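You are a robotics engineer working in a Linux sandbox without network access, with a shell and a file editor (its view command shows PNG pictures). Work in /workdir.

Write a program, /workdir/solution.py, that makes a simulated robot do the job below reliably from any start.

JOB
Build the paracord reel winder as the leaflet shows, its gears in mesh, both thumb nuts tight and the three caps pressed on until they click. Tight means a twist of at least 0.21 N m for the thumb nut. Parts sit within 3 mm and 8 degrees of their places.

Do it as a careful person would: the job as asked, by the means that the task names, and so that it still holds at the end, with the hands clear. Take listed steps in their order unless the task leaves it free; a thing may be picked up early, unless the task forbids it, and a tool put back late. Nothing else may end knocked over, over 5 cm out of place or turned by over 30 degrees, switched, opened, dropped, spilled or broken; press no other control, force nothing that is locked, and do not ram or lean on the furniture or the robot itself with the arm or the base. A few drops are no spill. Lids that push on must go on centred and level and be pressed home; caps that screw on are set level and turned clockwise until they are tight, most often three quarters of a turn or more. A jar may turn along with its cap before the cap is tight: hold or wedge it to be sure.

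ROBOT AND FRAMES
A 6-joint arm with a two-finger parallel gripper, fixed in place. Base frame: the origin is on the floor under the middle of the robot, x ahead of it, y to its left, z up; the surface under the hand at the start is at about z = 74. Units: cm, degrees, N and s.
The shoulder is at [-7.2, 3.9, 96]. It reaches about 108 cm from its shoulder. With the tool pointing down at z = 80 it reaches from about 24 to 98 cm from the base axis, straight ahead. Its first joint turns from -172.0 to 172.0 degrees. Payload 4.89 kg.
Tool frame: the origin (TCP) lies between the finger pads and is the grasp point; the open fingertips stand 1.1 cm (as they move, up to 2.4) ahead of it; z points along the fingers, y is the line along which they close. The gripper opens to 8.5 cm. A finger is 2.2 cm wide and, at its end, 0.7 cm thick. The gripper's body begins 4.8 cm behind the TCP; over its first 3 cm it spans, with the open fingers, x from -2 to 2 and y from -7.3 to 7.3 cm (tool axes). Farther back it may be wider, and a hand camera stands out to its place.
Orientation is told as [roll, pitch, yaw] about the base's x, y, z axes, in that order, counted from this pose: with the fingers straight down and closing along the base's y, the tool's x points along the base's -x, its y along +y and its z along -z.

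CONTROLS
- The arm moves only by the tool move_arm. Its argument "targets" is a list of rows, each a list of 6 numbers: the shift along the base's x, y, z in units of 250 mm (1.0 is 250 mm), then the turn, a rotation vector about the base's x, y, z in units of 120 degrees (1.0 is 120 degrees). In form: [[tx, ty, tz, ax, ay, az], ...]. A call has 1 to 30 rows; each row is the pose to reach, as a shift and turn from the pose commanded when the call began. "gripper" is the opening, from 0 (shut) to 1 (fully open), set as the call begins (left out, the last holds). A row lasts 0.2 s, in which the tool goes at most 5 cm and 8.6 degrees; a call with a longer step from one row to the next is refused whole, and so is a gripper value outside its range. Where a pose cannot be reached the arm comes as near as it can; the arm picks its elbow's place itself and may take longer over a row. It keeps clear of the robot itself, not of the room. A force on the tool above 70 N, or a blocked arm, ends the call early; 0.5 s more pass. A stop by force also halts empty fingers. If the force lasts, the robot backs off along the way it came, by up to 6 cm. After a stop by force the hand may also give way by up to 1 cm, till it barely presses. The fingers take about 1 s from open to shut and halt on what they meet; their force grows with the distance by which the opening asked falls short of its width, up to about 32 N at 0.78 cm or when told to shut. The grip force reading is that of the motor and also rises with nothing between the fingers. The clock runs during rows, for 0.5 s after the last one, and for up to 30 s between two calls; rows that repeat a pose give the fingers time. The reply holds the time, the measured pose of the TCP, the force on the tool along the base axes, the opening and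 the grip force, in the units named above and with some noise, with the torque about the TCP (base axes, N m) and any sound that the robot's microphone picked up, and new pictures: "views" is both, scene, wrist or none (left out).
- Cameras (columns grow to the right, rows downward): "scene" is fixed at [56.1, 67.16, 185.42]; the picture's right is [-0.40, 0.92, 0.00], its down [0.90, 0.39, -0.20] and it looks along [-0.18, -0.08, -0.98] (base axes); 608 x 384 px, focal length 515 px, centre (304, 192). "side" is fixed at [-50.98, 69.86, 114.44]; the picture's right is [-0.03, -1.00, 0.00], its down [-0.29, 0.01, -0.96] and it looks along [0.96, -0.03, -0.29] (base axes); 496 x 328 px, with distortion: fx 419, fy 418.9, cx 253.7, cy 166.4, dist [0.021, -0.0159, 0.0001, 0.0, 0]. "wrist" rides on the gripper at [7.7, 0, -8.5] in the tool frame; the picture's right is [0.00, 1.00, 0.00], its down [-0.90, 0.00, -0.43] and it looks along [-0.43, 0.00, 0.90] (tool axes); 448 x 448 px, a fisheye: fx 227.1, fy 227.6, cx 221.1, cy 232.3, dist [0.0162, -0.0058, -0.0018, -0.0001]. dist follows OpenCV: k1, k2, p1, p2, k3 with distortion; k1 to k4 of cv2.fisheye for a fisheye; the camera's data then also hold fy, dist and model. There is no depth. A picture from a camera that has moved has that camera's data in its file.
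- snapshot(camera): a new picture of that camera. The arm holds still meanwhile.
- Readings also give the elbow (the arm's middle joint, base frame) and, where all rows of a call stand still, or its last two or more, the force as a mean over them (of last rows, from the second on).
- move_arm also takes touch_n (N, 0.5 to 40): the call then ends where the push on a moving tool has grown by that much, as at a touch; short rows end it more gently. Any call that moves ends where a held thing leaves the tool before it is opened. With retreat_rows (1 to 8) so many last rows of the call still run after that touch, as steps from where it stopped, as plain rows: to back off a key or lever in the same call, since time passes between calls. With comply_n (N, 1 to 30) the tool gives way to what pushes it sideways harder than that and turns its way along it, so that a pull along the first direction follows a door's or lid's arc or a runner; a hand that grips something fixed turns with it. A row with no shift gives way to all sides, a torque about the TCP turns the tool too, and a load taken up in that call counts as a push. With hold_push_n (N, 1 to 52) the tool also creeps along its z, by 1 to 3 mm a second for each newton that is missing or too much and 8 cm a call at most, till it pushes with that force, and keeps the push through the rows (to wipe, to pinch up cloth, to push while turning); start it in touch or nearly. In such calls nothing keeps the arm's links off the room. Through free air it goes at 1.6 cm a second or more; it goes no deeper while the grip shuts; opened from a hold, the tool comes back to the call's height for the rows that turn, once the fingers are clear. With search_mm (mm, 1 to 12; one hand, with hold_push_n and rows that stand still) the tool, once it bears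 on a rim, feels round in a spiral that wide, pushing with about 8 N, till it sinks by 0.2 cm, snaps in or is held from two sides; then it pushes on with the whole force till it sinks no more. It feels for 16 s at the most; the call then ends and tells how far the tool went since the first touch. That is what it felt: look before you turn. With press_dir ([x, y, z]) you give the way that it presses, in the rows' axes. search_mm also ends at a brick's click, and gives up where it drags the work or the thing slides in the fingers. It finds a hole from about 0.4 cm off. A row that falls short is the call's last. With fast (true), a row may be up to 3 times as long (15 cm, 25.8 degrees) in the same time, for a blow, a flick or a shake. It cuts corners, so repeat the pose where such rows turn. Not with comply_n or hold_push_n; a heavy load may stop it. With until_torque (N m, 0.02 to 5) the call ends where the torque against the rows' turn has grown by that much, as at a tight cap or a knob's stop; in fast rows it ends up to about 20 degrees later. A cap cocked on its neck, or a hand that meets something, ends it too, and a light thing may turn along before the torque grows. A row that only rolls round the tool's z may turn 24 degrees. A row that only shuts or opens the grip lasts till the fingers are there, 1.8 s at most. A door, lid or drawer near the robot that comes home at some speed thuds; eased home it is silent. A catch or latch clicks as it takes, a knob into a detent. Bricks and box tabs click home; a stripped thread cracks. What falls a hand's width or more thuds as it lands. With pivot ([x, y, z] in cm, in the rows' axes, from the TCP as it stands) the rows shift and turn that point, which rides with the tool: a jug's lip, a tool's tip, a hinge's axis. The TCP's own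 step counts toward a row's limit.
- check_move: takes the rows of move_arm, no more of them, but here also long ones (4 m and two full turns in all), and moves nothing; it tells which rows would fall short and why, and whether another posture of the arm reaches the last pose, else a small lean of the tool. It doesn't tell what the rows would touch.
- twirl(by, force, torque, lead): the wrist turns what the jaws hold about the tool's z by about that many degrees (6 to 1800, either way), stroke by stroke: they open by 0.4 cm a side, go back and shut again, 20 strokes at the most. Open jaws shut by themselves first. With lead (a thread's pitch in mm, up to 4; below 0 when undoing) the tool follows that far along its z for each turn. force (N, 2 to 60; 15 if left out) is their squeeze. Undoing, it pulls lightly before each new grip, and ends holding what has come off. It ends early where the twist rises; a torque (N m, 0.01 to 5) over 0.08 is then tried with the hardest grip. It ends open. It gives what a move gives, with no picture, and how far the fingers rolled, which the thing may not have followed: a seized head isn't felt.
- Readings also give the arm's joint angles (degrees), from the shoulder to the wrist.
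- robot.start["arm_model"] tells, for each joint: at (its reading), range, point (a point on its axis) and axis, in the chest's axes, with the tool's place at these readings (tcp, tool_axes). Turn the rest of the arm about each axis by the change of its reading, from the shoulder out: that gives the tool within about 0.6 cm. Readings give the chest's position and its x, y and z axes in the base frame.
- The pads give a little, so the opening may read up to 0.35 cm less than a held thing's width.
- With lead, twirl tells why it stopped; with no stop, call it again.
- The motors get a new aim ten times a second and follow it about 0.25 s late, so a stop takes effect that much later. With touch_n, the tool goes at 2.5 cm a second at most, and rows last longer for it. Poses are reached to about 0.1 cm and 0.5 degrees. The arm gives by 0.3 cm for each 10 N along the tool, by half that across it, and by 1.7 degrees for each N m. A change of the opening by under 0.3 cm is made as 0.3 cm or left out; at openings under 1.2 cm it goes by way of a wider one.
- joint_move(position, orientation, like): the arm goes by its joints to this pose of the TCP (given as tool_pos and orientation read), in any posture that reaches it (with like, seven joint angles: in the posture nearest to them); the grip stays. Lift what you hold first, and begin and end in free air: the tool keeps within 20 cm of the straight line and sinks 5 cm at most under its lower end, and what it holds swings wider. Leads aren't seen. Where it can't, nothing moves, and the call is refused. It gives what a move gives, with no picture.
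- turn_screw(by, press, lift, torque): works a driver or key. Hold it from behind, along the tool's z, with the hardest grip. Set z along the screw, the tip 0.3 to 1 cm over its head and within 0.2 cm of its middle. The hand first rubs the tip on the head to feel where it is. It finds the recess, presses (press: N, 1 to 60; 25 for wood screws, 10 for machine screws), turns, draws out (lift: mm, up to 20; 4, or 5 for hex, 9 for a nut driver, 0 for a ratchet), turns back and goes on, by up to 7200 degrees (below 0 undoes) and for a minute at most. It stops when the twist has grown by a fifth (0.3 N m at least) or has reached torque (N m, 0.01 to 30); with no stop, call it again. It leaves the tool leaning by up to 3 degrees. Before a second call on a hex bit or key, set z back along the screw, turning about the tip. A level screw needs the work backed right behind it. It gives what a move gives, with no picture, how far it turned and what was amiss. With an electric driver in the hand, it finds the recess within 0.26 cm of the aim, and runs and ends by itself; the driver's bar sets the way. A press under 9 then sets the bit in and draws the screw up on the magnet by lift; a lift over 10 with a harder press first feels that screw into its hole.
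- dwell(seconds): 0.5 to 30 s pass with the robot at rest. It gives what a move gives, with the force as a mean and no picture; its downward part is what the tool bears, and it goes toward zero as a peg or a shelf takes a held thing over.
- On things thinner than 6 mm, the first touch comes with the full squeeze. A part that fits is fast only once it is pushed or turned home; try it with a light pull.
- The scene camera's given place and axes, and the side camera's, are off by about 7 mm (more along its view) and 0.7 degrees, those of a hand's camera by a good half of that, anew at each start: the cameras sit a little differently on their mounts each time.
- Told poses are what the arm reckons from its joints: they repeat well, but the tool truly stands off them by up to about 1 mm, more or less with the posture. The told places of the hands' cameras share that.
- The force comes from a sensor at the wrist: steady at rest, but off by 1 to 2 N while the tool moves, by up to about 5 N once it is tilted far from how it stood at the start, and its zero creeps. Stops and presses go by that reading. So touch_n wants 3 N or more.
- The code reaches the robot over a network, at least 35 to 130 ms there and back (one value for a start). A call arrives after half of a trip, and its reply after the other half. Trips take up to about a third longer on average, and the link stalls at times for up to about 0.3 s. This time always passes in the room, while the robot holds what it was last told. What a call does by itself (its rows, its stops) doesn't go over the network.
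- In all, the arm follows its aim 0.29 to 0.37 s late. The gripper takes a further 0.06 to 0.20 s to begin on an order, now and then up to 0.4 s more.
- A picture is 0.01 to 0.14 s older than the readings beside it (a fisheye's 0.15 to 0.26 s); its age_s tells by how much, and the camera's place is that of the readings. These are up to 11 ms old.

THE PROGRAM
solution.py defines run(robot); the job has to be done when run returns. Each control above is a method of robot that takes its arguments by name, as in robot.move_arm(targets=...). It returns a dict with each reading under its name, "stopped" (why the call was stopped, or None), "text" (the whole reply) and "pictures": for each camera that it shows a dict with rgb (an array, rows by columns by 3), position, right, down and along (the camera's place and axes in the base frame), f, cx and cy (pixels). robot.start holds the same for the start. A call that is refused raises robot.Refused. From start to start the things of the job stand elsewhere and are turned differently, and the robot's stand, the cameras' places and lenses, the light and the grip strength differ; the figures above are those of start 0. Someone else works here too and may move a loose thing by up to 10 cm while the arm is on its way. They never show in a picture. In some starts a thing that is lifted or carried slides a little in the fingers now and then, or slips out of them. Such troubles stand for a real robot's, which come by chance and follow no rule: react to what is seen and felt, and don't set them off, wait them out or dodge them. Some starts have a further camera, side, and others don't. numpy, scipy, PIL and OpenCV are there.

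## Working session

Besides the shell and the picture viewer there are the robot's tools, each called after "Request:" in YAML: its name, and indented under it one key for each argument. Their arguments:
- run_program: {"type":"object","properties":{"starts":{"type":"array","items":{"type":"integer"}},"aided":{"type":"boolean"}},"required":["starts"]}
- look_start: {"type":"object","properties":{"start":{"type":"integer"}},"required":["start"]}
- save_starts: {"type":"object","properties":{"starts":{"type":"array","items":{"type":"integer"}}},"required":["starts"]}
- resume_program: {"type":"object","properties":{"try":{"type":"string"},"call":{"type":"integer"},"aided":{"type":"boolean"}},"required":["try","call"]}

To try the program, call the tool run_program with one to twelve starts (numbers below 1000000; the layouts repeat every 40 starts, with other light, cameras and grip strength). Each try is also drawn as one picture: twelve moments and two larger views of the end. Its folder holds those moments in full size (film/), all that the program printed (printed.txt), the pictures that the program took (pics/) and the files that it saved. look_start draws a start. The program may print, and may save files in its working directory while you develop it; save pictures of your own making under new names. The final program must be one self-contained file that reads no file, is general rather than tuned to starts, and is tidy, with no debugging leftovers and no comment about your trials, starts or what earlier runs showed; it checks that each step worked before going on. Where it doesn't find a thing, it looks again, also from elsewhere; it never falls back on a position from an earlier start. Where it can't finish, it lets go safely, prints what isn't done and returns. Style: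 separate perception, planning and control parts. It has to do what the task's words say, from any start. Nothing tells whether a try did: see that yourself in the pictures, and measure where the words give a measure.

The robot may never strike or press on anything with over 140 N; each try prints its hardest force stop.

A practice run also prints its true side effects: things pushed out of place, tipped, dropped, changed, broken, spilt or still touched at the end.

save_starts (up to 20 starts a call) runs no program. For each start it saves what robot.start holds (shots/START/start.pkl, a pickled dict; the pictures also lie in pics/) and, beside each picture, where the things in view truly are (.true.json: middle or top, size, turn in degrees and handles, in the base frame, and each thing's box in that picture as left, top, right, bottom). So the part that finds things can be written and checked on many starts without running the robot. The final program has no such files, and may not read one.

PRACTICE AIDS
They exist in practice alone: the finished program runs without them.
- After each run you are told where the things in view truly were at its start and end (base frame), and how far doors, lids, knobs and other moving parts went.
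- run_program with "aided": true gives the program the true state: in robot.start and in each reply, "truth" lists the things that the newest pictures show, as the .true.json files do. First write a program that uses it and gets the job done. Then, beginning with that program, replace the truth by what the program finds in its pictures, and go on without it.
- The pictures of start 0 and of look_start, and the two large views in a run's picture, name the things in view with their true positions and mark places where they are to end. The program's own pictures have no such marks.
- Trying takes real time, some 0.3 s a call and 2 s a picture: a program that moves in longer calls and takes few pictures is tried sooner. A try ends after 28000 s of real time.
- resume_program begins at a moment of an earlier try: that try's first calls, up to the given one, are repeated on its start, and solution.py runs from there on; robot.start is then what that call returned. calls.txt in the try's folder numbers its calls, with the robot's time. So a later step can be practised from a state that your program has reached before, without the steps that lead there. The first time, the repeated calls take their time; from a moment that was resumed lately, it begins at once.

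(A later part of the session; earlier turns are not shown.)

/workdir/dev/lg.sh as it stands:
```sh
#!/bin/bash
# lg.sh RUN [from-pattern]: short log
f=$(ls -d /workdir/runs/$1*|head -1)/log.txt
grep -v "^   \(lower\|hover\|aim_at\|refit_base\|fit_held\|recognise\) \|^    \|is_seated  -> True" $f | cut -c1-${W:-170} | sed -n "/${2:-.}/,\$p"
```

Request:
run_program:
  starts: [4,6,8,9,10,16,13,14]
  aided: true

```text
start 4: the program ran to its end; ended at 1036 s after 401 calls; force stops 0; side effects: none; picture: runs/024_start4/film.png
truly, at the start (base frame, cm): winder base middle [39.8, 64.1, 79.4], turned -41.0 degrees; shaft bush middle [10.1, 63.7, 74.4], turned 5.0 degrees; large gear middle [15.1, 80.4, 76.3], turned 41.0 degrees; shaft bush middle [14.6, 67.2, 74.4], turned -128.0 degrees; middle gear middle [4.3, 75.7, 75.2], turned -174.0 degrees; shaft bush middle [-6.5, 79.8, 74.4], turned -124.0 degrees; small gear middle [23.8, 87.5, 76.3], turned 95.0 degrees; pillar middle [28.2, 62.9, 75.7], turned -101.0 degrees; pillar middle [20.0, 71.8, 75.7], turned -147.0 degrees; bridge plate middle [26.5, 52.9, 75.6], turned -38.0 degrees; crank middle [45.9, 35.0, 76.0], turned -51.0 degrees; winder reel middle [53.7, 42.6, 76.0], turned 63.0 degrees; cord guide middle [58.4, 50.4, 78.9], turned -36.0 degrees; shaft cap middle [53.0, 30.5, 74.7], turned 146.0 degrees; shaft cap middle [68.8, 40.6, 74.7], turned 71.0 degrees; shaft cap middle [42.0, 31.1, 74.7], turned 162.0 degrees
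truly, at the end (base frame, cm): winder base middle [39.8, 64.1, 79.4], turned -41.0 degrees; shaft bush middle [38.6, 65.1, 75.8], turned 5.0 degrees; large gear middle [34.3, 68.8, 78.6], turned 52.0 degrees; shaft bush middle [42.1, 62.1, 75.8], turned -119.0 degrees; middle gear middle [38.6, 65.1, 77.5], turned -171.0 degrees; shaft bush middle [34.2, 68.9, 75.8], turned -128.0 degrees; small gear middle [42.1, 62.1, 78.6], turned 140.0 degrees; pillar middle [46.9, 57.9, 77.1], turned -102.0 degrees; pillar middle [30.0, 72.5, 77.1], turned -148.0 degrees; bridge plate middle [38.5, 65.3, 79.2], turned -41.0 degrees; crank middle [33.3, 67.5, 81.8], turned 52.0 degrees; winder reel middle [42.1, 62.1, 81.8], turned 50.0 degrees; cord guide middle [50.0, 55.3, 78.8], turned -41.0 degrees; shaft cap middle [38.6, 65.1, 80.7], turned 145.0 degrees; shaft cap middle [42.1, 62.1, 84.7], turned 71.0 degrees; shaft cap middle [34.2, 68.9, 82.1], turned 159.0 degrees
grip 20.5 done 17 sim 1036 real 642 calls 401 rub_round; rub_round

start 6: the program ran to its end; ended at 1092 s after 421 calls; force stops 0; side effects: none; picture: runs/024_start6/film.png
truly, at the start (base frame, cm): winder base middle [44.0, 63.5, 79.4], turned 126.0 degrees; shaft bush middle [31.5, 62.3, 74.4], turned 166.0 degrees; large gear middle [22.4, 79.3, 76.3], turned 39.0 degrees; shaft bush middle [34.4, 91.9, 74.4], turned 89.0 degrees; middle gear middle [18.2, 92.6, 75.2], turned -121.0 degrees; shaft bush middle [15.9, 61.2, 74.4], turned 151.0 degrees; small gear middle [10.6, 76.1, 76.3], turned 168.0 degrees; pillar middle [24.0, 70.2, 75.7], turned -130.0 degrees; pillar middle [15.0, 82.1, 75.7], turned 72.0 degrees; bridge plate middle [32.0, 50.4, 75.6],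 turned -48.0 degrees; crank middle [64.2, 46.9, 76.0], turned 84.0 degrees; winder reel middle [54.9, 43.0, 76.0], turned 58.0 degrees; cord guide middle [75.6, 51.2, 78.9], turned -40.0 degrees; shaft cap middle [50.9, 36.4, 74.7], turned -94.0 degrees; shaft cap middle [44.7, 37.7, 74.7], turned 6.0 degrees; shaft cap middle [59.8, 35.9, 74.7], turned -109.0 degrees
truly, at the end (base frame, cm): winder base middle [44.0, 63.5, 79.4], turned 126.0 degrees; shaft bush middle [45.0, 62.3, 75.8], turned 164.0 degrees; large gear middle [48.4, 57.7, 78.6], turned 37.0 degrees; shaft bush middle [42.2, 65.9, 75.8], turned 95.0 degrees; middle gear middle [45.0, 62.2, 77.5], turned -124.0 degrees; shaft bush middle [48.4, 57.6, 75.8], turned 148.0 degrees; small gear middle [42.2, 65.9, 78.6], turned 125.0 degrees; pillar middle [38.5, 71.2, 77.1], turned -134.0 degrees; pillar middle [51.7, 53.2, 77.1], turned 69.0 degrees; bridge plate middle [45.0, 62.2, 79.2], turned 126.0 degrees; crank middle [49.7, 58.6, 81.8], turned -143.0 degrees; winder reel middle [42.2, 65.9, 81.8], turned 36.0 degrees; cord guide middle [36.1, 74.4, 78.8], turned -54.0 degrees; shaft cap middle [42.2, 66.0, 84.7], turned -97.0 degrees; shaft cap middle [44.9, 62.3, 80.7], turned 3.0 degrees; shaft cap middle [48.4, 57.6, 82.1], turned -111.0 degrees
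grip 22.4 done 17 sim 1092 real 657 calls 421 the part has slipped#57; search:bush0; rub_round; rub_round

start 8: the program ran to its end; ended at 1444 s after 537 calls; force stops 0; side effects: none; picture: runs/024_start8/film.png
truly, at the start (base frame, cm): winder base middle [78.0, 11.8, 79.4], turned -85.0 degrees; shaft bush middle [79.9, 36.7, 74.4], turned 147.0 degrees; large gear middle [61.5, 52.9, 76.3], turned -124.0 degrees; shaft bush middle [61.2, 38.9, 74.4], turned -15.0 degrees; middle gear middle [96.1, 44.1, 75.2], turned 153.0 degrees; shaft bush middle [59.3, 42.9, 74.4], turned 171.0 degrees; small gear middle [68.8, 38.4, 76.3], turned 62.0 degrees; pillar middle [70.3, 56.0, 75.7], turned -119.0 degrees; pillar middle [85.1, 52.4, 75.7], turned 42.0 degrees; bridge plate middle [57.7, 12.8, 75.6], turned -89.0 degrees; crank middle [65.9, 22.7, 76.0], turned -66.0 degrees; winder reel middle [80.1, -11.4, 76.0], turned 125.0 degrees; cord guide middle [77.5, -21.2, 78.9], turned -104.0 degrees; shaft cap middle [69.5, -15.6, 74.7], turned 52.0 degrees; shaft cap middle [58.7, -28.6, 74.7], turned -118.0 degrees; shaft cap middle [67.6, 3.9, 74.7], turned 127.0 degrees
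truly, at the end (base frame, cm): winder base middle [78.0, 11.8, 79.4], turned -85.0 degrees; shaft bush middle [77.4, 19.2, 75.8], turned 150.0 degrees; large gear middle [77.4, 19.1, 78.6], turned -85.0 degrees; shaft bush middle [77.9, 13.4, 75.8], turned -10.0 degrees; middle gear middle [77.9, 13.4, 77.5], turned 104.0 degrees; shaft bush middle [78.2, 8.9, 75.8], turned 171.0 degrees; small gear middle [78.3, 8.9, 78.6], turned 95.0 degrees; pillar middle [76.9, 24.7, 77.1], turned -115.0 degrees; pillar middle [78.8, 2.4, 77.1], turned 49.0 degrees; bridge plate middle [77.9, 13.6, 79.2], turned -86.0 degrees; crank middle [75.8, 19.0, 81.8], turned 5.0 degrees; winder reel middle [78.3, 8.9, 81.8], turned 95.0 degrees; cord guide middle [79.1, -1.6, 78.8], turned -86.0 degrees; shaft cap middle [77.9, 13.4, 80.7], turned 57.0 degrees; shaft cap middle [78.3, 8.9, 84.7], turned 134.0 degrees; shaft cap middle [77.4, 19.2, 82.1], turned 131.0 degrees
grip 36.0 done 17 sim 1444 real 881 calls 537 search:small gear0; the part has slipped#390; search:cap180; set_down; search:cap90; the part has slipped#433; search:cap180; set_down; search:cap180; set_down; search:cap90; set_down; search:cap0

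start 9: the program ran to its end; ended at 1045 s after 404 calls; force stops 0; side effects: none; picture: runs/024_start9/film.png
truly, at the start (base frame, cm): winder base middle [63.7, 58.1, 79.4], turned -40.0 degrees; shaft bush middle [37.9, 63.3, 74.4], turned -9.0 degrees; large gear middle [47.4, 77.2, 76.3], turned 54.0 degrees; shaft bush middle [28.4, 64.3, 74.4], turned 144.0 degrees; middle gear middle [33.8, 86.9, 75.2], turned 163.0 degrees; shaft bush middle [37.7, 69.8, 74.4], turned 103.0 degrees; small gear middle [27.3, 71.7, 76.3], turned -51.0 degrees; pillar middle [20.6, 73.4, 75.7], turned -86.0 degrees; pillar middle [42.8, 67.1, 75.7], turned -93.0 degrees; bridge plate middle [49.6, 52.5, 75.6], turned -42.0 degrees; crank middle [67.3, 40.2, 76.0], turned 140.0 degrees; winder reel middle [76.0, 35.6, 76.0], turned -17.0 degrees; cord guide middle [95.5, 50.9, 78.9], turned -46.0 degrees; shaft cap middle [58.8, 35.6, 74.7], turned -73.0 degrees; shaft cap middle [75.0, 24.6, 74.7], turned 176.0 degrees; shaft cap middle [79.0, 45.1, 74.7], turned 28.0 degrees
truly, at the end (base frame, cm): winder base middle [63.7, 58.0, 79.4], turned -40.0 degrees; shaft bush middle [66.0, 56.1, 75.8], turned -16.0 degrees; large gear middle [58.2, 62.8, 78.6], turned 49.0 degrees; shaft bush middle [62.5, 59.1, 75.8], turned 144.0 degrees; middle gear middle [62.5, 59.1, 77.5], turned 170.0 degrees; shaft bush middle [58.1, 62.8, 75.8], turned 103.0 degrees; small gear middle [66.0, 56.1, 78.6], turned -41.0 degrees; pillar middle [53.8, 66.5, 77.1], turned -86.0 degrees; pillar middle [70.9, 51.9, 77.1], turned -94.0 degrees; bridge plate middle [62.4, 59.3, 79.2], turned -40.0 degrees; crank middle [57.1, 61.6, 81.8], turned 49.0 degrees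; winder reel middle [66.0, 56.1, 81.8], turned -39.0 degrees; cord guide middle [73.9, 49.3, 78.8], turned -40.0 degrees; shaft cap middle [62.5, 59.1, 80.7], turned -74.0 degrees; shaft cap middle [66.0, 56.1, 84.7], turned 177.0 degrees; shaft cap middle [58.1, 62.8, 82.1], turned 27.0 degrees
grip 34.9 done 17 sim 1045 real 622 calls 404

start 10: the program ran to its end; ended at 1051 s after 421 calls; force stops 0; side effects: none; picture: runs/024_start10/film.png
truly, at the start (base frame, cm): winder base middle [48.0, 54.8, 79.4], turned -45.0 degrees; shaft bush middle [8.2, 67.7, 74.4], turned -92.0 degrees; large gear middle [32.8, 84.8, 76.3], turned 34.0 degrees; shaft bush middle [25.6, 50.2, 74.4], turned -163.0 degrees; middle gear middle [26.1, 62.2, 75.2], turned 160.0 degrees; shaft bush middle [41.6, 72.4, 74.4], turned -103.0 degrees; small gear middle [25.5, 74.4, 76.3], turned 80.0 degrees; pillar middle [29.1, 69.4, 75.7], turned -156.0 degrees; pillar middle [34.5, 56.6, 75.7], turned 125.0 degrees; bridge plate middle [39.2, 44.2, 75.6], turned -45.0 degrees; crank middle [67.0, 25.4, 76.0], turned 55.0 degrees; winder reel middle [77.2, 22.8, 76.0], turned -46.0 degrees; cord guide middle [81.8, 37.8, 78.9], turned -69.0 degrees; shaft cap middle [60.4, 28.9, 74.7], turned 40.0 degrees; shaft cap middle [65.1, 43.6, 74.7], turned -71.0 degrees; shaft cap middle [70.7, 16.1, 74.7], turned -169.0 degrees
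truly, at the end (base frame, cm): winder base middle [47.9, 54.8, 79.4], turned -46.0 degrees; shaft bush middle [46.9, 55.9, 75.8], turned -88.0 degrees; large gear middle [42.8, 60.0, 78.6], turned 44.0 degrees; shaft bush middle [50.0, 52.7, 75.8], turned -174.0 degrees; middle gear middle [46.8, 55.9, 77.5], turned 164.0 degrees; shaft bush middle [42.8, 60.1, 75.8], turned -98.0 degrees; small gear middle [50.0, 52.7, 78.6], turned 45.0 degrees; pillar middle [38.9, 64.0, 77.1], turned -151.0 degrees; pillar middle [54.6, 48.0, 77.1], turned 130.0 degrees; bridge plate middle [46.6, 56.1, 79.2], turned -46.0 degrees; crank middle [41.7, 58.9, 81.8], turned 44.0 degrees; winder reel middle [50.0, 52.7, 81.8], turned -45.0 degrees; cord guide middle [57.3, 45.1, 78.8], turned -46.0 degrees; shaft cap middle [46.8, 55.9, 80.7], turned 45.0 degrees; shaft cap middle [42.8, 60.0, 82.1], turned -66.0 degrees; shaft cap middle [50.0, 52.6, 84.7], turned -143.0 degrees
grip 23.0 done 17 sim 1051 real 647 calls 421 the part has slipped#47; search:bush0; rub_round; rub_round

start 16: the program ran to its end; ended at 1792 s after 680 calls; force stops 0; side effects: none; picture: runs/024_start16/film.png
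truly, at the start (base frame, cm): winder base middle [48.1, 58.8, 79.4], turned -41.0 degrees; shaft bush middle [16.3, 63.5, 74.4], turned 108.0 degrees; large gear middle [32.9, 55.7, 76.3], turned -172.0 degrees; shaft bush middle [33.6, 88.2, 74.4], turned -41.0 degrees; middle gear middle [24.9, 73.4, 75.2], turned -152.0 degrees; shaft bush middle [27.6, 62.0, 74.4], turned 142.0 degrees; small gear middle [6.5, 75.4, 76.3], turned 79.0 degrees; pillar middle [19.7, 82.5, 75.7], turned -80.0 degrees; pillar middle [40.7, 90.0, 75.7], turned -64.0 degrees; bridge plate middle [31.0, 43.2, 75.6], turned -39.0 degrees; crank middle [44.4, 48.7, 76.0], turned -53.0 degrees; winder reel middle [54.6, 36.2, 76.0], turned -33.0 degrees; cord guide middle [77.3, 39.0, 78.9], turned -68.0 degrees; shaft cap middle [44.5, 31.3, 74.7], turned -11.0 degrees; shaft cap middle [79.1, 51.2, 74.7], turned -40.0 degrees; shaft cap middle [43.8, 40.3, 74.7], turned 57.0 degrees
truly, at the end (base frame, cm): winder base middle [48.1, 58.7, 79.4], turned -41.0 degrees; shaft bush middle [46.9, 59.8, 75.8], turned 107.0 degrees; large gear middle [42.5, 63.5, 78.6], turned -131.0 degrees; shaft bush middle [50.4, 56.8, 75.8], turned -27.0 degrees; middle gear middle [46.9, 59.7, 77.5], turned -150.0 degrees; shaft bush middle [42.5, 63.6, 75.8], turned 141.0 degrees; small gear middle [50.4, 56.8, 78.6], turned 49.0 degrees; pillar middle [38.2, 67.1, 77.1], turned -81.0 degrees; pillar middle [55.2, 52.6, 77.1], turned -34.0 degrees; bridge plate middle [46.8, 59.9, 79.2], turned -41.0 degrees; crank middle [41.4, 62.3, 81.8], turned 49.0 degrees; winder reel middle [50.4, 56.8, 81.8], turned -41.0 degrees; cord guide middle [49.8, 35.5, 74.9], turned 120.0 degrees; shaft cap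 middle [46.9, 59.8, 80.7], turned -11.0 degrees; shaft cap middle [50.3, 56.8, 84.7], turned -31.0 degrees; shaft cap middle [42.5, 63.5, 82.1], turned 56.0 degrees
Stopped because the cord guide does not get to its place. Not fitted: cord guide.
grip 33.7 done 16 sim 1792 real 1027 calls 680 search:large gear0; set_down; search:cord guide93; set_down; search:cord guide93; set_down; search:cord guide93; set_down; search:cord guide93; set_down; search:cord guide93; set_down; search:cord guide93; set_down; search:cord guide93; set_down; search:cord guide93; set_down; search:cord guide93; set_down; search:cord guide93; set_down; search:cord guide93; set_down; search:cord guide93; set_down; search:cord guide93; set_down; the cord guide does not get to its place#678

start 13: the program ran to its end; ended at 1016 s after 397 calls; force stops 0; side effects: none; picture: runs/024_start13/film.png
truly, at the start (base frame, cm): winder base middle [48.4, 49.0, 79.4], turned -49.0 degrees; shaft bush middle [12.2, 60.9, 74.4], turned -19.0 degrees; large gear middle [19.7, 64.6, 76.3], turned 64.0 degrees; shaft bush middle [9.0, 63.7, 74.4], turned 32.0 degrees; middle gear middle [28.0, 69.7, 75.2], turned 115.0 degrees; shaft bush middle [33.9, 48.1, 74.4], turned -74.0 degrees; small gear middle [11.2, 74.5, 76.3], turned 131.0 degrees; pillar middle [34.7, 63.5, 75.7], turned 148.0 degrees; pillar middle [26.1, 76.7, 75.7], turned 49.0 degrees; bridge plate middle [32.2, 37.7, 75.6], turned -57.0 degrees; crank middle [20.9, 53.6, 76.0], turned -155.0 degrees; winder reel middle [69.0, 16.5, 76.0], turned -127.0 degrees; cord guide middle [68.9, 28.7, 78.9], turned -64.0 degrees; shaft cap middle [52.0, 21.4, 74.7], turned 140.0 degrees; shaft cap middle [60.8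, 31.8, 74.7], turned 60.0 degrees; shaft cap middle [55.7, 28.8, 74.7], turned 104.0 degrees
truly, at the end (base frame, cm): winder base middle [48.4, 48.9, 79.4], turned -49.0 degrees; shaft bush middle [43.6, 54.5, 75.8], turned -18.0 degrees; large gear middle [43.6, 54.5, 78.6], turned 41.0 degrees; shaft bush middle [47.4, 50.2, 75.8], turned 33.0 degrees; middle gear middle [47.4, 50.1, 77.5], turned 121.0 degrees; shaft bush middle [50.4, 46.6, 75.8], turned -82.0 degrees; small gear middle [50.4, 46.7, 78.6], turned 131.0 degrees; pillar middle [54.6, 41.8, 77.1], turned 149.0 degrees; pillar middle [40.0, 58.7, 77.1], turned 50.0 degrees; bridge plate middle [47.3, 50.3, 79.2], turned -49.0 degrees; crank middle [42.4, 53.5, 81.8], turned 41.0 degrees; winder reel middle [50.4, 46.8, 81.8], turned -139.0 degrees; cord guide middle [57.2, 38.8, 78.8], turned -49.0 degrees; shaft cap middle [47.4, 50.1, 80.7], turned 141.0 degrees; shaft cap middle [50.4, 46.7, 84.7], turned 61.0 degrees; shaft cap middle [43.6, 54.5, 82.1], turned 105.0 degrees
grip 33.2 done 17 sim 1016 real 610 calls 397

start 14: the program ran to its end; ended at 1065 s after 423 calls; force stops 0; side effects: none; picture: runs/024_start14/film.png
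truly, at the start (base frame, cm): winder base middle [63.3, 25.3, 79.4], turned 134.0 degrees; shaft bush middle [29.6, 49.3, 74.4], turned 16.0 degrees; large gear middle [36.9, 33.8, 76.3], turned 93.0 degrees; shaft bush middle [60.5, 38.5, 74.4], turned -72.0 degrees; middle gear middle [55.6, 64.5, 75.2], turned -131.0 degrees; shaft bush middle [40.4, 40.5, 74.4], turned 47.0 degrees; small gear middle [43.1, 60.5, 76.3], turned -132.0 degrees; pillar middle [49.7, 24.8, 75.7], turned -76.0 degrees; pillar middle [47.9, 48.2, 75.7], turned 56.0 degrees; bridge plate middle [48.9, 11.1, 75.6], turned -40.0 degrees; crank middle [79.7, -10.3, 76.0], turned -94.0 degrees; winder reel middle [78.7, 2.0, 76.0], turned -81.0 degrees; cord guide middle [91.2, -1.5, 78.9], turned -42.0 degrees; shaft cap middle [73.8, -13.6, 74.7], turned -163.0 degrees; shaft cap middle [87.8, 5.7, 74.7], turned 70.0 degrees; shaft cap middle [70.5, 5.1, 74.7], turned 110.0 degrees
truly, at the end (base frame, cm): winder base middle [63.3, 25.3, 79.4], turned 134.0 degrees; shaft bush middle [64.4, 24.2, 75.8], turned 20.0 degrees; large gear middle [68.4, 20.0, 78.6], turned 134.0 degrees; shaft bush middle [61.2, 27.5, 75.8], turned -68.0 degrees; middle gear middle [64.4, 24.2, 77.5], turned -136.0 degrees; shaft bush middle [68.4, 20.1, 75.8], turned 51.0 degrees; small gear middle [61.3, 27.5, 78.6], turned -136.0 degrees; pillar middle [72.2, 16.0, 77.1], turned -72.0 degrees; pillar middle [56.8, 32.1, 77.1], turned 60.0 degrees; bridge plate middle [64.5, 24.1, 79.2], turned 134.0 degrees; crank middle [69.6, 21.1, 81.8], turned -136.0 degrees; winder reel middle [61.3, 27.4, 81.8], turned -46.0 degrees; cord guide middle [54.0, 35.0, 78.8], turned -45.0 degrees; shaft cap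 middle [64.4, 24.2, 80.7], turned -159.0 degrees; shaft cap middle [68.4, 20.0, 82.1], turned 74.0 degrees; shaft cap middle [61.2, 27.5, 84.7], turned 114.0 degrees
grip 22.8 done 17 sim 1065 real 661 calls 423 rub_round; rub_round; search:cap0
```

```bash
cd /workdir && cp -r src bak/src_024; dev/lg.sh 024_start16 'complete (crank' | grep -v "find_fallen\|sink" | sed -n '12,42p'; echo; dev/lg.sh 024_start8 'complete (crank' | grep -v "find_fallen\|sink" | cut -c1-150| head -60
```

```text
   take  -> None t976 #384 F-0.4 w1.01  foot[34.9   4.2   2.45] 
   set_down  -> None t988 #388 F0.6 w1.97  
   search (cord guide[46.83 35.52 74.39]/110.8/t45,cap@3.0) -> cord guide[55.28 35.71 74.86]/178.8/t93 t1020 #399 F0.0 w8.50  (22s)
   plan_move  -> (cap[79.13 51.01 74.01]/-0.0,G[c8.6 lean20 yaw80 o3.4],R[c0.0 [50.48 56.67 84.02]/9.1],True)  
   take  -> None t1042 #406 F-0.5 w2.35  foot[28.34 14.52  1.92] 
   heard snap #411
   complete (cap@3.0) -> None t1061 #414 F-0.5 w3.36  (107s)
   plan_move  -> (cord guide[55.28 35.71 74.86]/178.8/t93,G[c1.2 lean0 yaw-1 o2.9],R[c1.0 [53.75 37.75 75.5 ]/-150.0/t98],False)  
   plan_move  -> (cord guide[55.44 35.28 74.86]/176.2/t93,G[c1.2 lean0 yaw-4 o2.9],R[c1.0 [53.75 37.75 75.5 ]/-150.0/t98],False)  
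   take  -> None t1080 #422 F-0.8 w1.01  foot[ 20.69 -12.82   2.87] 
   set_down  -> None t1090 #426 F-0.3 w1.92  
   search (cord guide[53.78 37.72 75.51]/-150.5/t98,cord guide@13.4) -> cord guide[53.63 37.82 74.86]/-149.8/t93 t1122 #437 F0.0 w8.50  
   plan_move  -> (cord guide[53.63 37.82 74.86]/-149.8/t93,G[c1.2 lean0 yaw30 o2.9],R[c0.9 [53.75 37.75 75.5 ]/-150.0/t98],False)  
   take  -> None t1139 #443 F-0.3 w0.96  foot[ 17.83 -12.     2.84] 
   set_down  -> None t1148 #447 F-0.2 w1.92  
   search (cord guide[53.73 37.73 75.53]/-149.8/t98,cord guide@13.4) -> cord guide[46.1  33.33 74.86]/30.2/t93 t1179 #458 F0.0 w8.50  
   plan_move  -> (cord guide[46.1  33.33 74.86]/30.2/t93,G[c1.2 lean0 yaw30 o2.9],R[c2.0 [52.13 39.36 75.5 ]/-120.0/t98],False)  
   take  -> None t1198 #464 F-1.0 w1.01  foot[ 15.02 -20.4    2.82] 
   set_down  -> None t1210 #468 F-0.1 w1.92  
   search (cord guide[52.16 39.35 75.48]/-119.9/t98,cord guide@13.4) -> cord guide[52.15 39.34 74.86]/-119.3/t93 t1238 #478 F0.0 w8.47  
   plan_move  -> (cord guide[52.15 39.34 74.86]/-119.3/t93,G[c1.2 lean0 yaw61 o2.9],R[c1.0 [53.75 37.75 75.5 ]/-150.0/t98],False)  
   take  -> None t1254 #484 F-0.5 w1.01  foot[ 15.51 -11.82   2.83] 
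   set_down  -> None t1264 #488 F-0.1 w1.92  
   search (cord guide[53.83 37.77 75.5 ]/-149.9/t98,cord guide@13.4) -> cord guide[53.64 37.87 74.86]/-147.2/t93 t1294 #499 F0.0 w8.50  
   plan_move  -> (cord guide[53.64 37.87 74.86]/-147.2/t93,G[c1.2 lean0 yaw33 o2.9],R[c0.9 [53.75 37.75 75.5 ]/-150.0/t98],False)  
   take  -> None t1312 #505 F-0.6 w0.96  foot[ 17.96 -12.15   2.86] 
   set_down  -> None t1321 #509 F-0.3 w1.97  
   search (cord guide[53.74 37.73 75.47]/-149.9/t98,cord guide@13.4) -> cord guide[53.56 38.1  74.86]/-146.1/t93 t1353 #520 F0.0 w8.50  
   plan_move  -> (cord guide[53.56 38.1  74.86]/-146.1/t93,G[c1.2 lean0 yaw34 o2.9],R[c0.9 [53.75 37.75 75.5 ]/-150.0/t98],False)  
   take  -> None t1370 #526 F-0.5 w0.96  foot[ 17.62 -11.94   2.83] 
   set_down  -> None t1379 #530 F-0.6 w1.92  

   complete (crank@-7.4) -> None t919 #355 F-1.0 w4.05  
   plan_move  -> (cap[67.53  3.87 74.05]/0.0,G[c0.0 lean0 yaw0 o4.4],R[c0.7 [77.48 19.16 81.41]/4.5],True)  
   take  -> None t933 #361 F-0.7 w2.35  foot[  7.1  -10.98   1.99] 
   heard snap #366
   complete (cap@-7.4) -> None t951 #369 F-1.0 w3.37  (23s)
   plan_move  -> (cap[ 69.5  -15.59  74.05]/0.0,G[c0.0 lean0 yaw80 o4.4],R[c2.7 [77.96 13.39 80.06]/4.5],True)  
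   take  -> None t967 #375 F-0.7 w2.40  foot[ 26.54 -10.66   2.01] 
   heard snap #380
   complete (cap@-1.6) -> None t983 #382 F-0.7 w3.37  (21s)
   plan_move  -> (cap[ 58.66 -28.63  74.05]/-0.0,G[c2.7 lean20 yaw-90 o4.4],R[c0.0 [78.27  8.86 84.06]/14.4],True)  
   take  -> None t1000 #389 F-0.6 w2.35  foot[ 38.99 -22.43   1.98] 
   STOP stopped in row 14: the held thing left the tool; the commanded pose is now the measured one #390 [0.45, -0.09, 0.04]
  ! hover the part has slipped #390
   get_free  -> None t1009 #393 F-0.4 w3.41  
   search (cap[69.94 -7.15 79.51]/8.1,cap@3.0) -> cap[ 65.43 -15.61  75.45]/0.0/flip t1040 #404 F0.0 w8.50  
   plan_move  -> (cap[ 65.43 -15.61  75.45]/0.0/flip,G[c4.3 lean40 yaw20 o4.4],R[c16.2 [62.14 33.24 75.86]/30.0/t90],False)  
   take  -> None t1072 #411 F-0.4 w2.40  foot[ 26.39 -14.55   3.4 ] 
   set_down  -> None t1086 #415 F0.0 w3.41  
   search (cap[62.17 33.29 75.78]/30.2/t90,cap@3.0) -> cap[62.24 32.91 75.23]/-149.5/t90 t1116 #426 F0.0 w8.50  
   plan_move  -> (cap[62.24 32.91 75.23]/-149.5/t90,G[c3.2 lean35 yaw30 o4.4],R[c3.8 [63.83 -6.94 74.73]/-150.0/t30],False)  
   take  -> None t1136 #432 F-1.0 w2.35  foot[-22.29 -14.08   3.2 ] 
   STOP stopped in row 23: the held thing left the tool; the commanded pose is now the measured one #433 [0.29, -0.07, -0.09]
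  ! set_down the part has slipped #433
   get_free  -> None t1146 #436 F-0.7 w3.41  
   search (cap[63.85 -6.93 77.88]/-150.0/t30,cap@3.0) -> cap[69.8  -1.82 75.45]/0.0/flip t1175 #447 F0.0 w8.50  
   plan_move  -> (cap[69.8  -1.82 75.45]/0.0/flip,G[c4.3 lean40 yaw20 o4.4],R[c16.2 [62.14 33.24 75.86]/30.0/t90],False)  
   take  -> None t1204 #453 F-0.6 w2.35  foot[12.96 -9.08  3.35] 
   set_down  -> None t1216 #457 F0.0 w3.37  
   search (cap[62.17 33.22 75.83]/29.9/t90,cap@3.0) -> cap[59.5  31.45 75.45]/0.0/flip t1247 #468 F0.0 w8.50  
   plan_move  -> (cap[59.5  31.45 75.45]/0.0/flip,G[c4.3 lean40 yaw40 o4.4],R[c16.2 [62.14 33.24 75.86]/30.0/t90],False)  
   take  -> None t1277 #474 F-1.0 w2.40  foot[-21.06 -16.91   3.35] 
   set_down  -> None t1289 #478 F-0.1 w3.37  
   search (cap[62.08 33.23 75.82]/30.3/t90,cap@3.0) -> cap[62.2  33.03 75.23]/-149.0/t90 t1319 #489 F0.0 w8.47  
   plan_move  -> (cap[62.2  33.03 75.23]/-149.0/t90,G[c3.2 lean35 yaw31 o4.4],R[c3.8 [63.83 -6.94 74.73]/-150.0/t30],False)  
   take  -> None t1338 #495 F-0.7 w2.35  foot[-22.32 -14.09   3.13] 
   set_down  -> None t1351 #499 F-0.1 w3.37  
   search (cap[63.84 -6.93 74.67]/-149.9/t30,cap@3.0) -> cap[63.69 -7.   74.05]/-0.0 t1380 #510 F0.0 w8.50  
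   plan_move  -> (cap[63.69 -7.   74.05]/-0.0,G[c0.0 lean0 yaw-130 o4.4],R[c0.0 [78.27  8.86 84.06]/4.4],True)  
   take  -> None t1393 #516 F-0.7 w2.35  foot[ 17.8  -15.99   2.02] 
   heard snap #521
   complete (cap@3.0) -> None t1410 #523 F0.3 w3.37  (244s)
   plan_move  -> (cord guide[ 77.52 -21.24  74.5 ]/76.3,G[c3.3 lean10 yaw-24 o2.9],R[c0.7 [79.09 -1.61 74.47]/94.6],True)  
   take  -> None t1426 #529 F-1.3 w0.97  foot[32.95 -3.02  2.44] 
   complete (cord guide@13.4) -> None t1440 #535 F-0.5 w2.00  
   withdraw  -> None t1444 #537 F0.0 w8.50  
```

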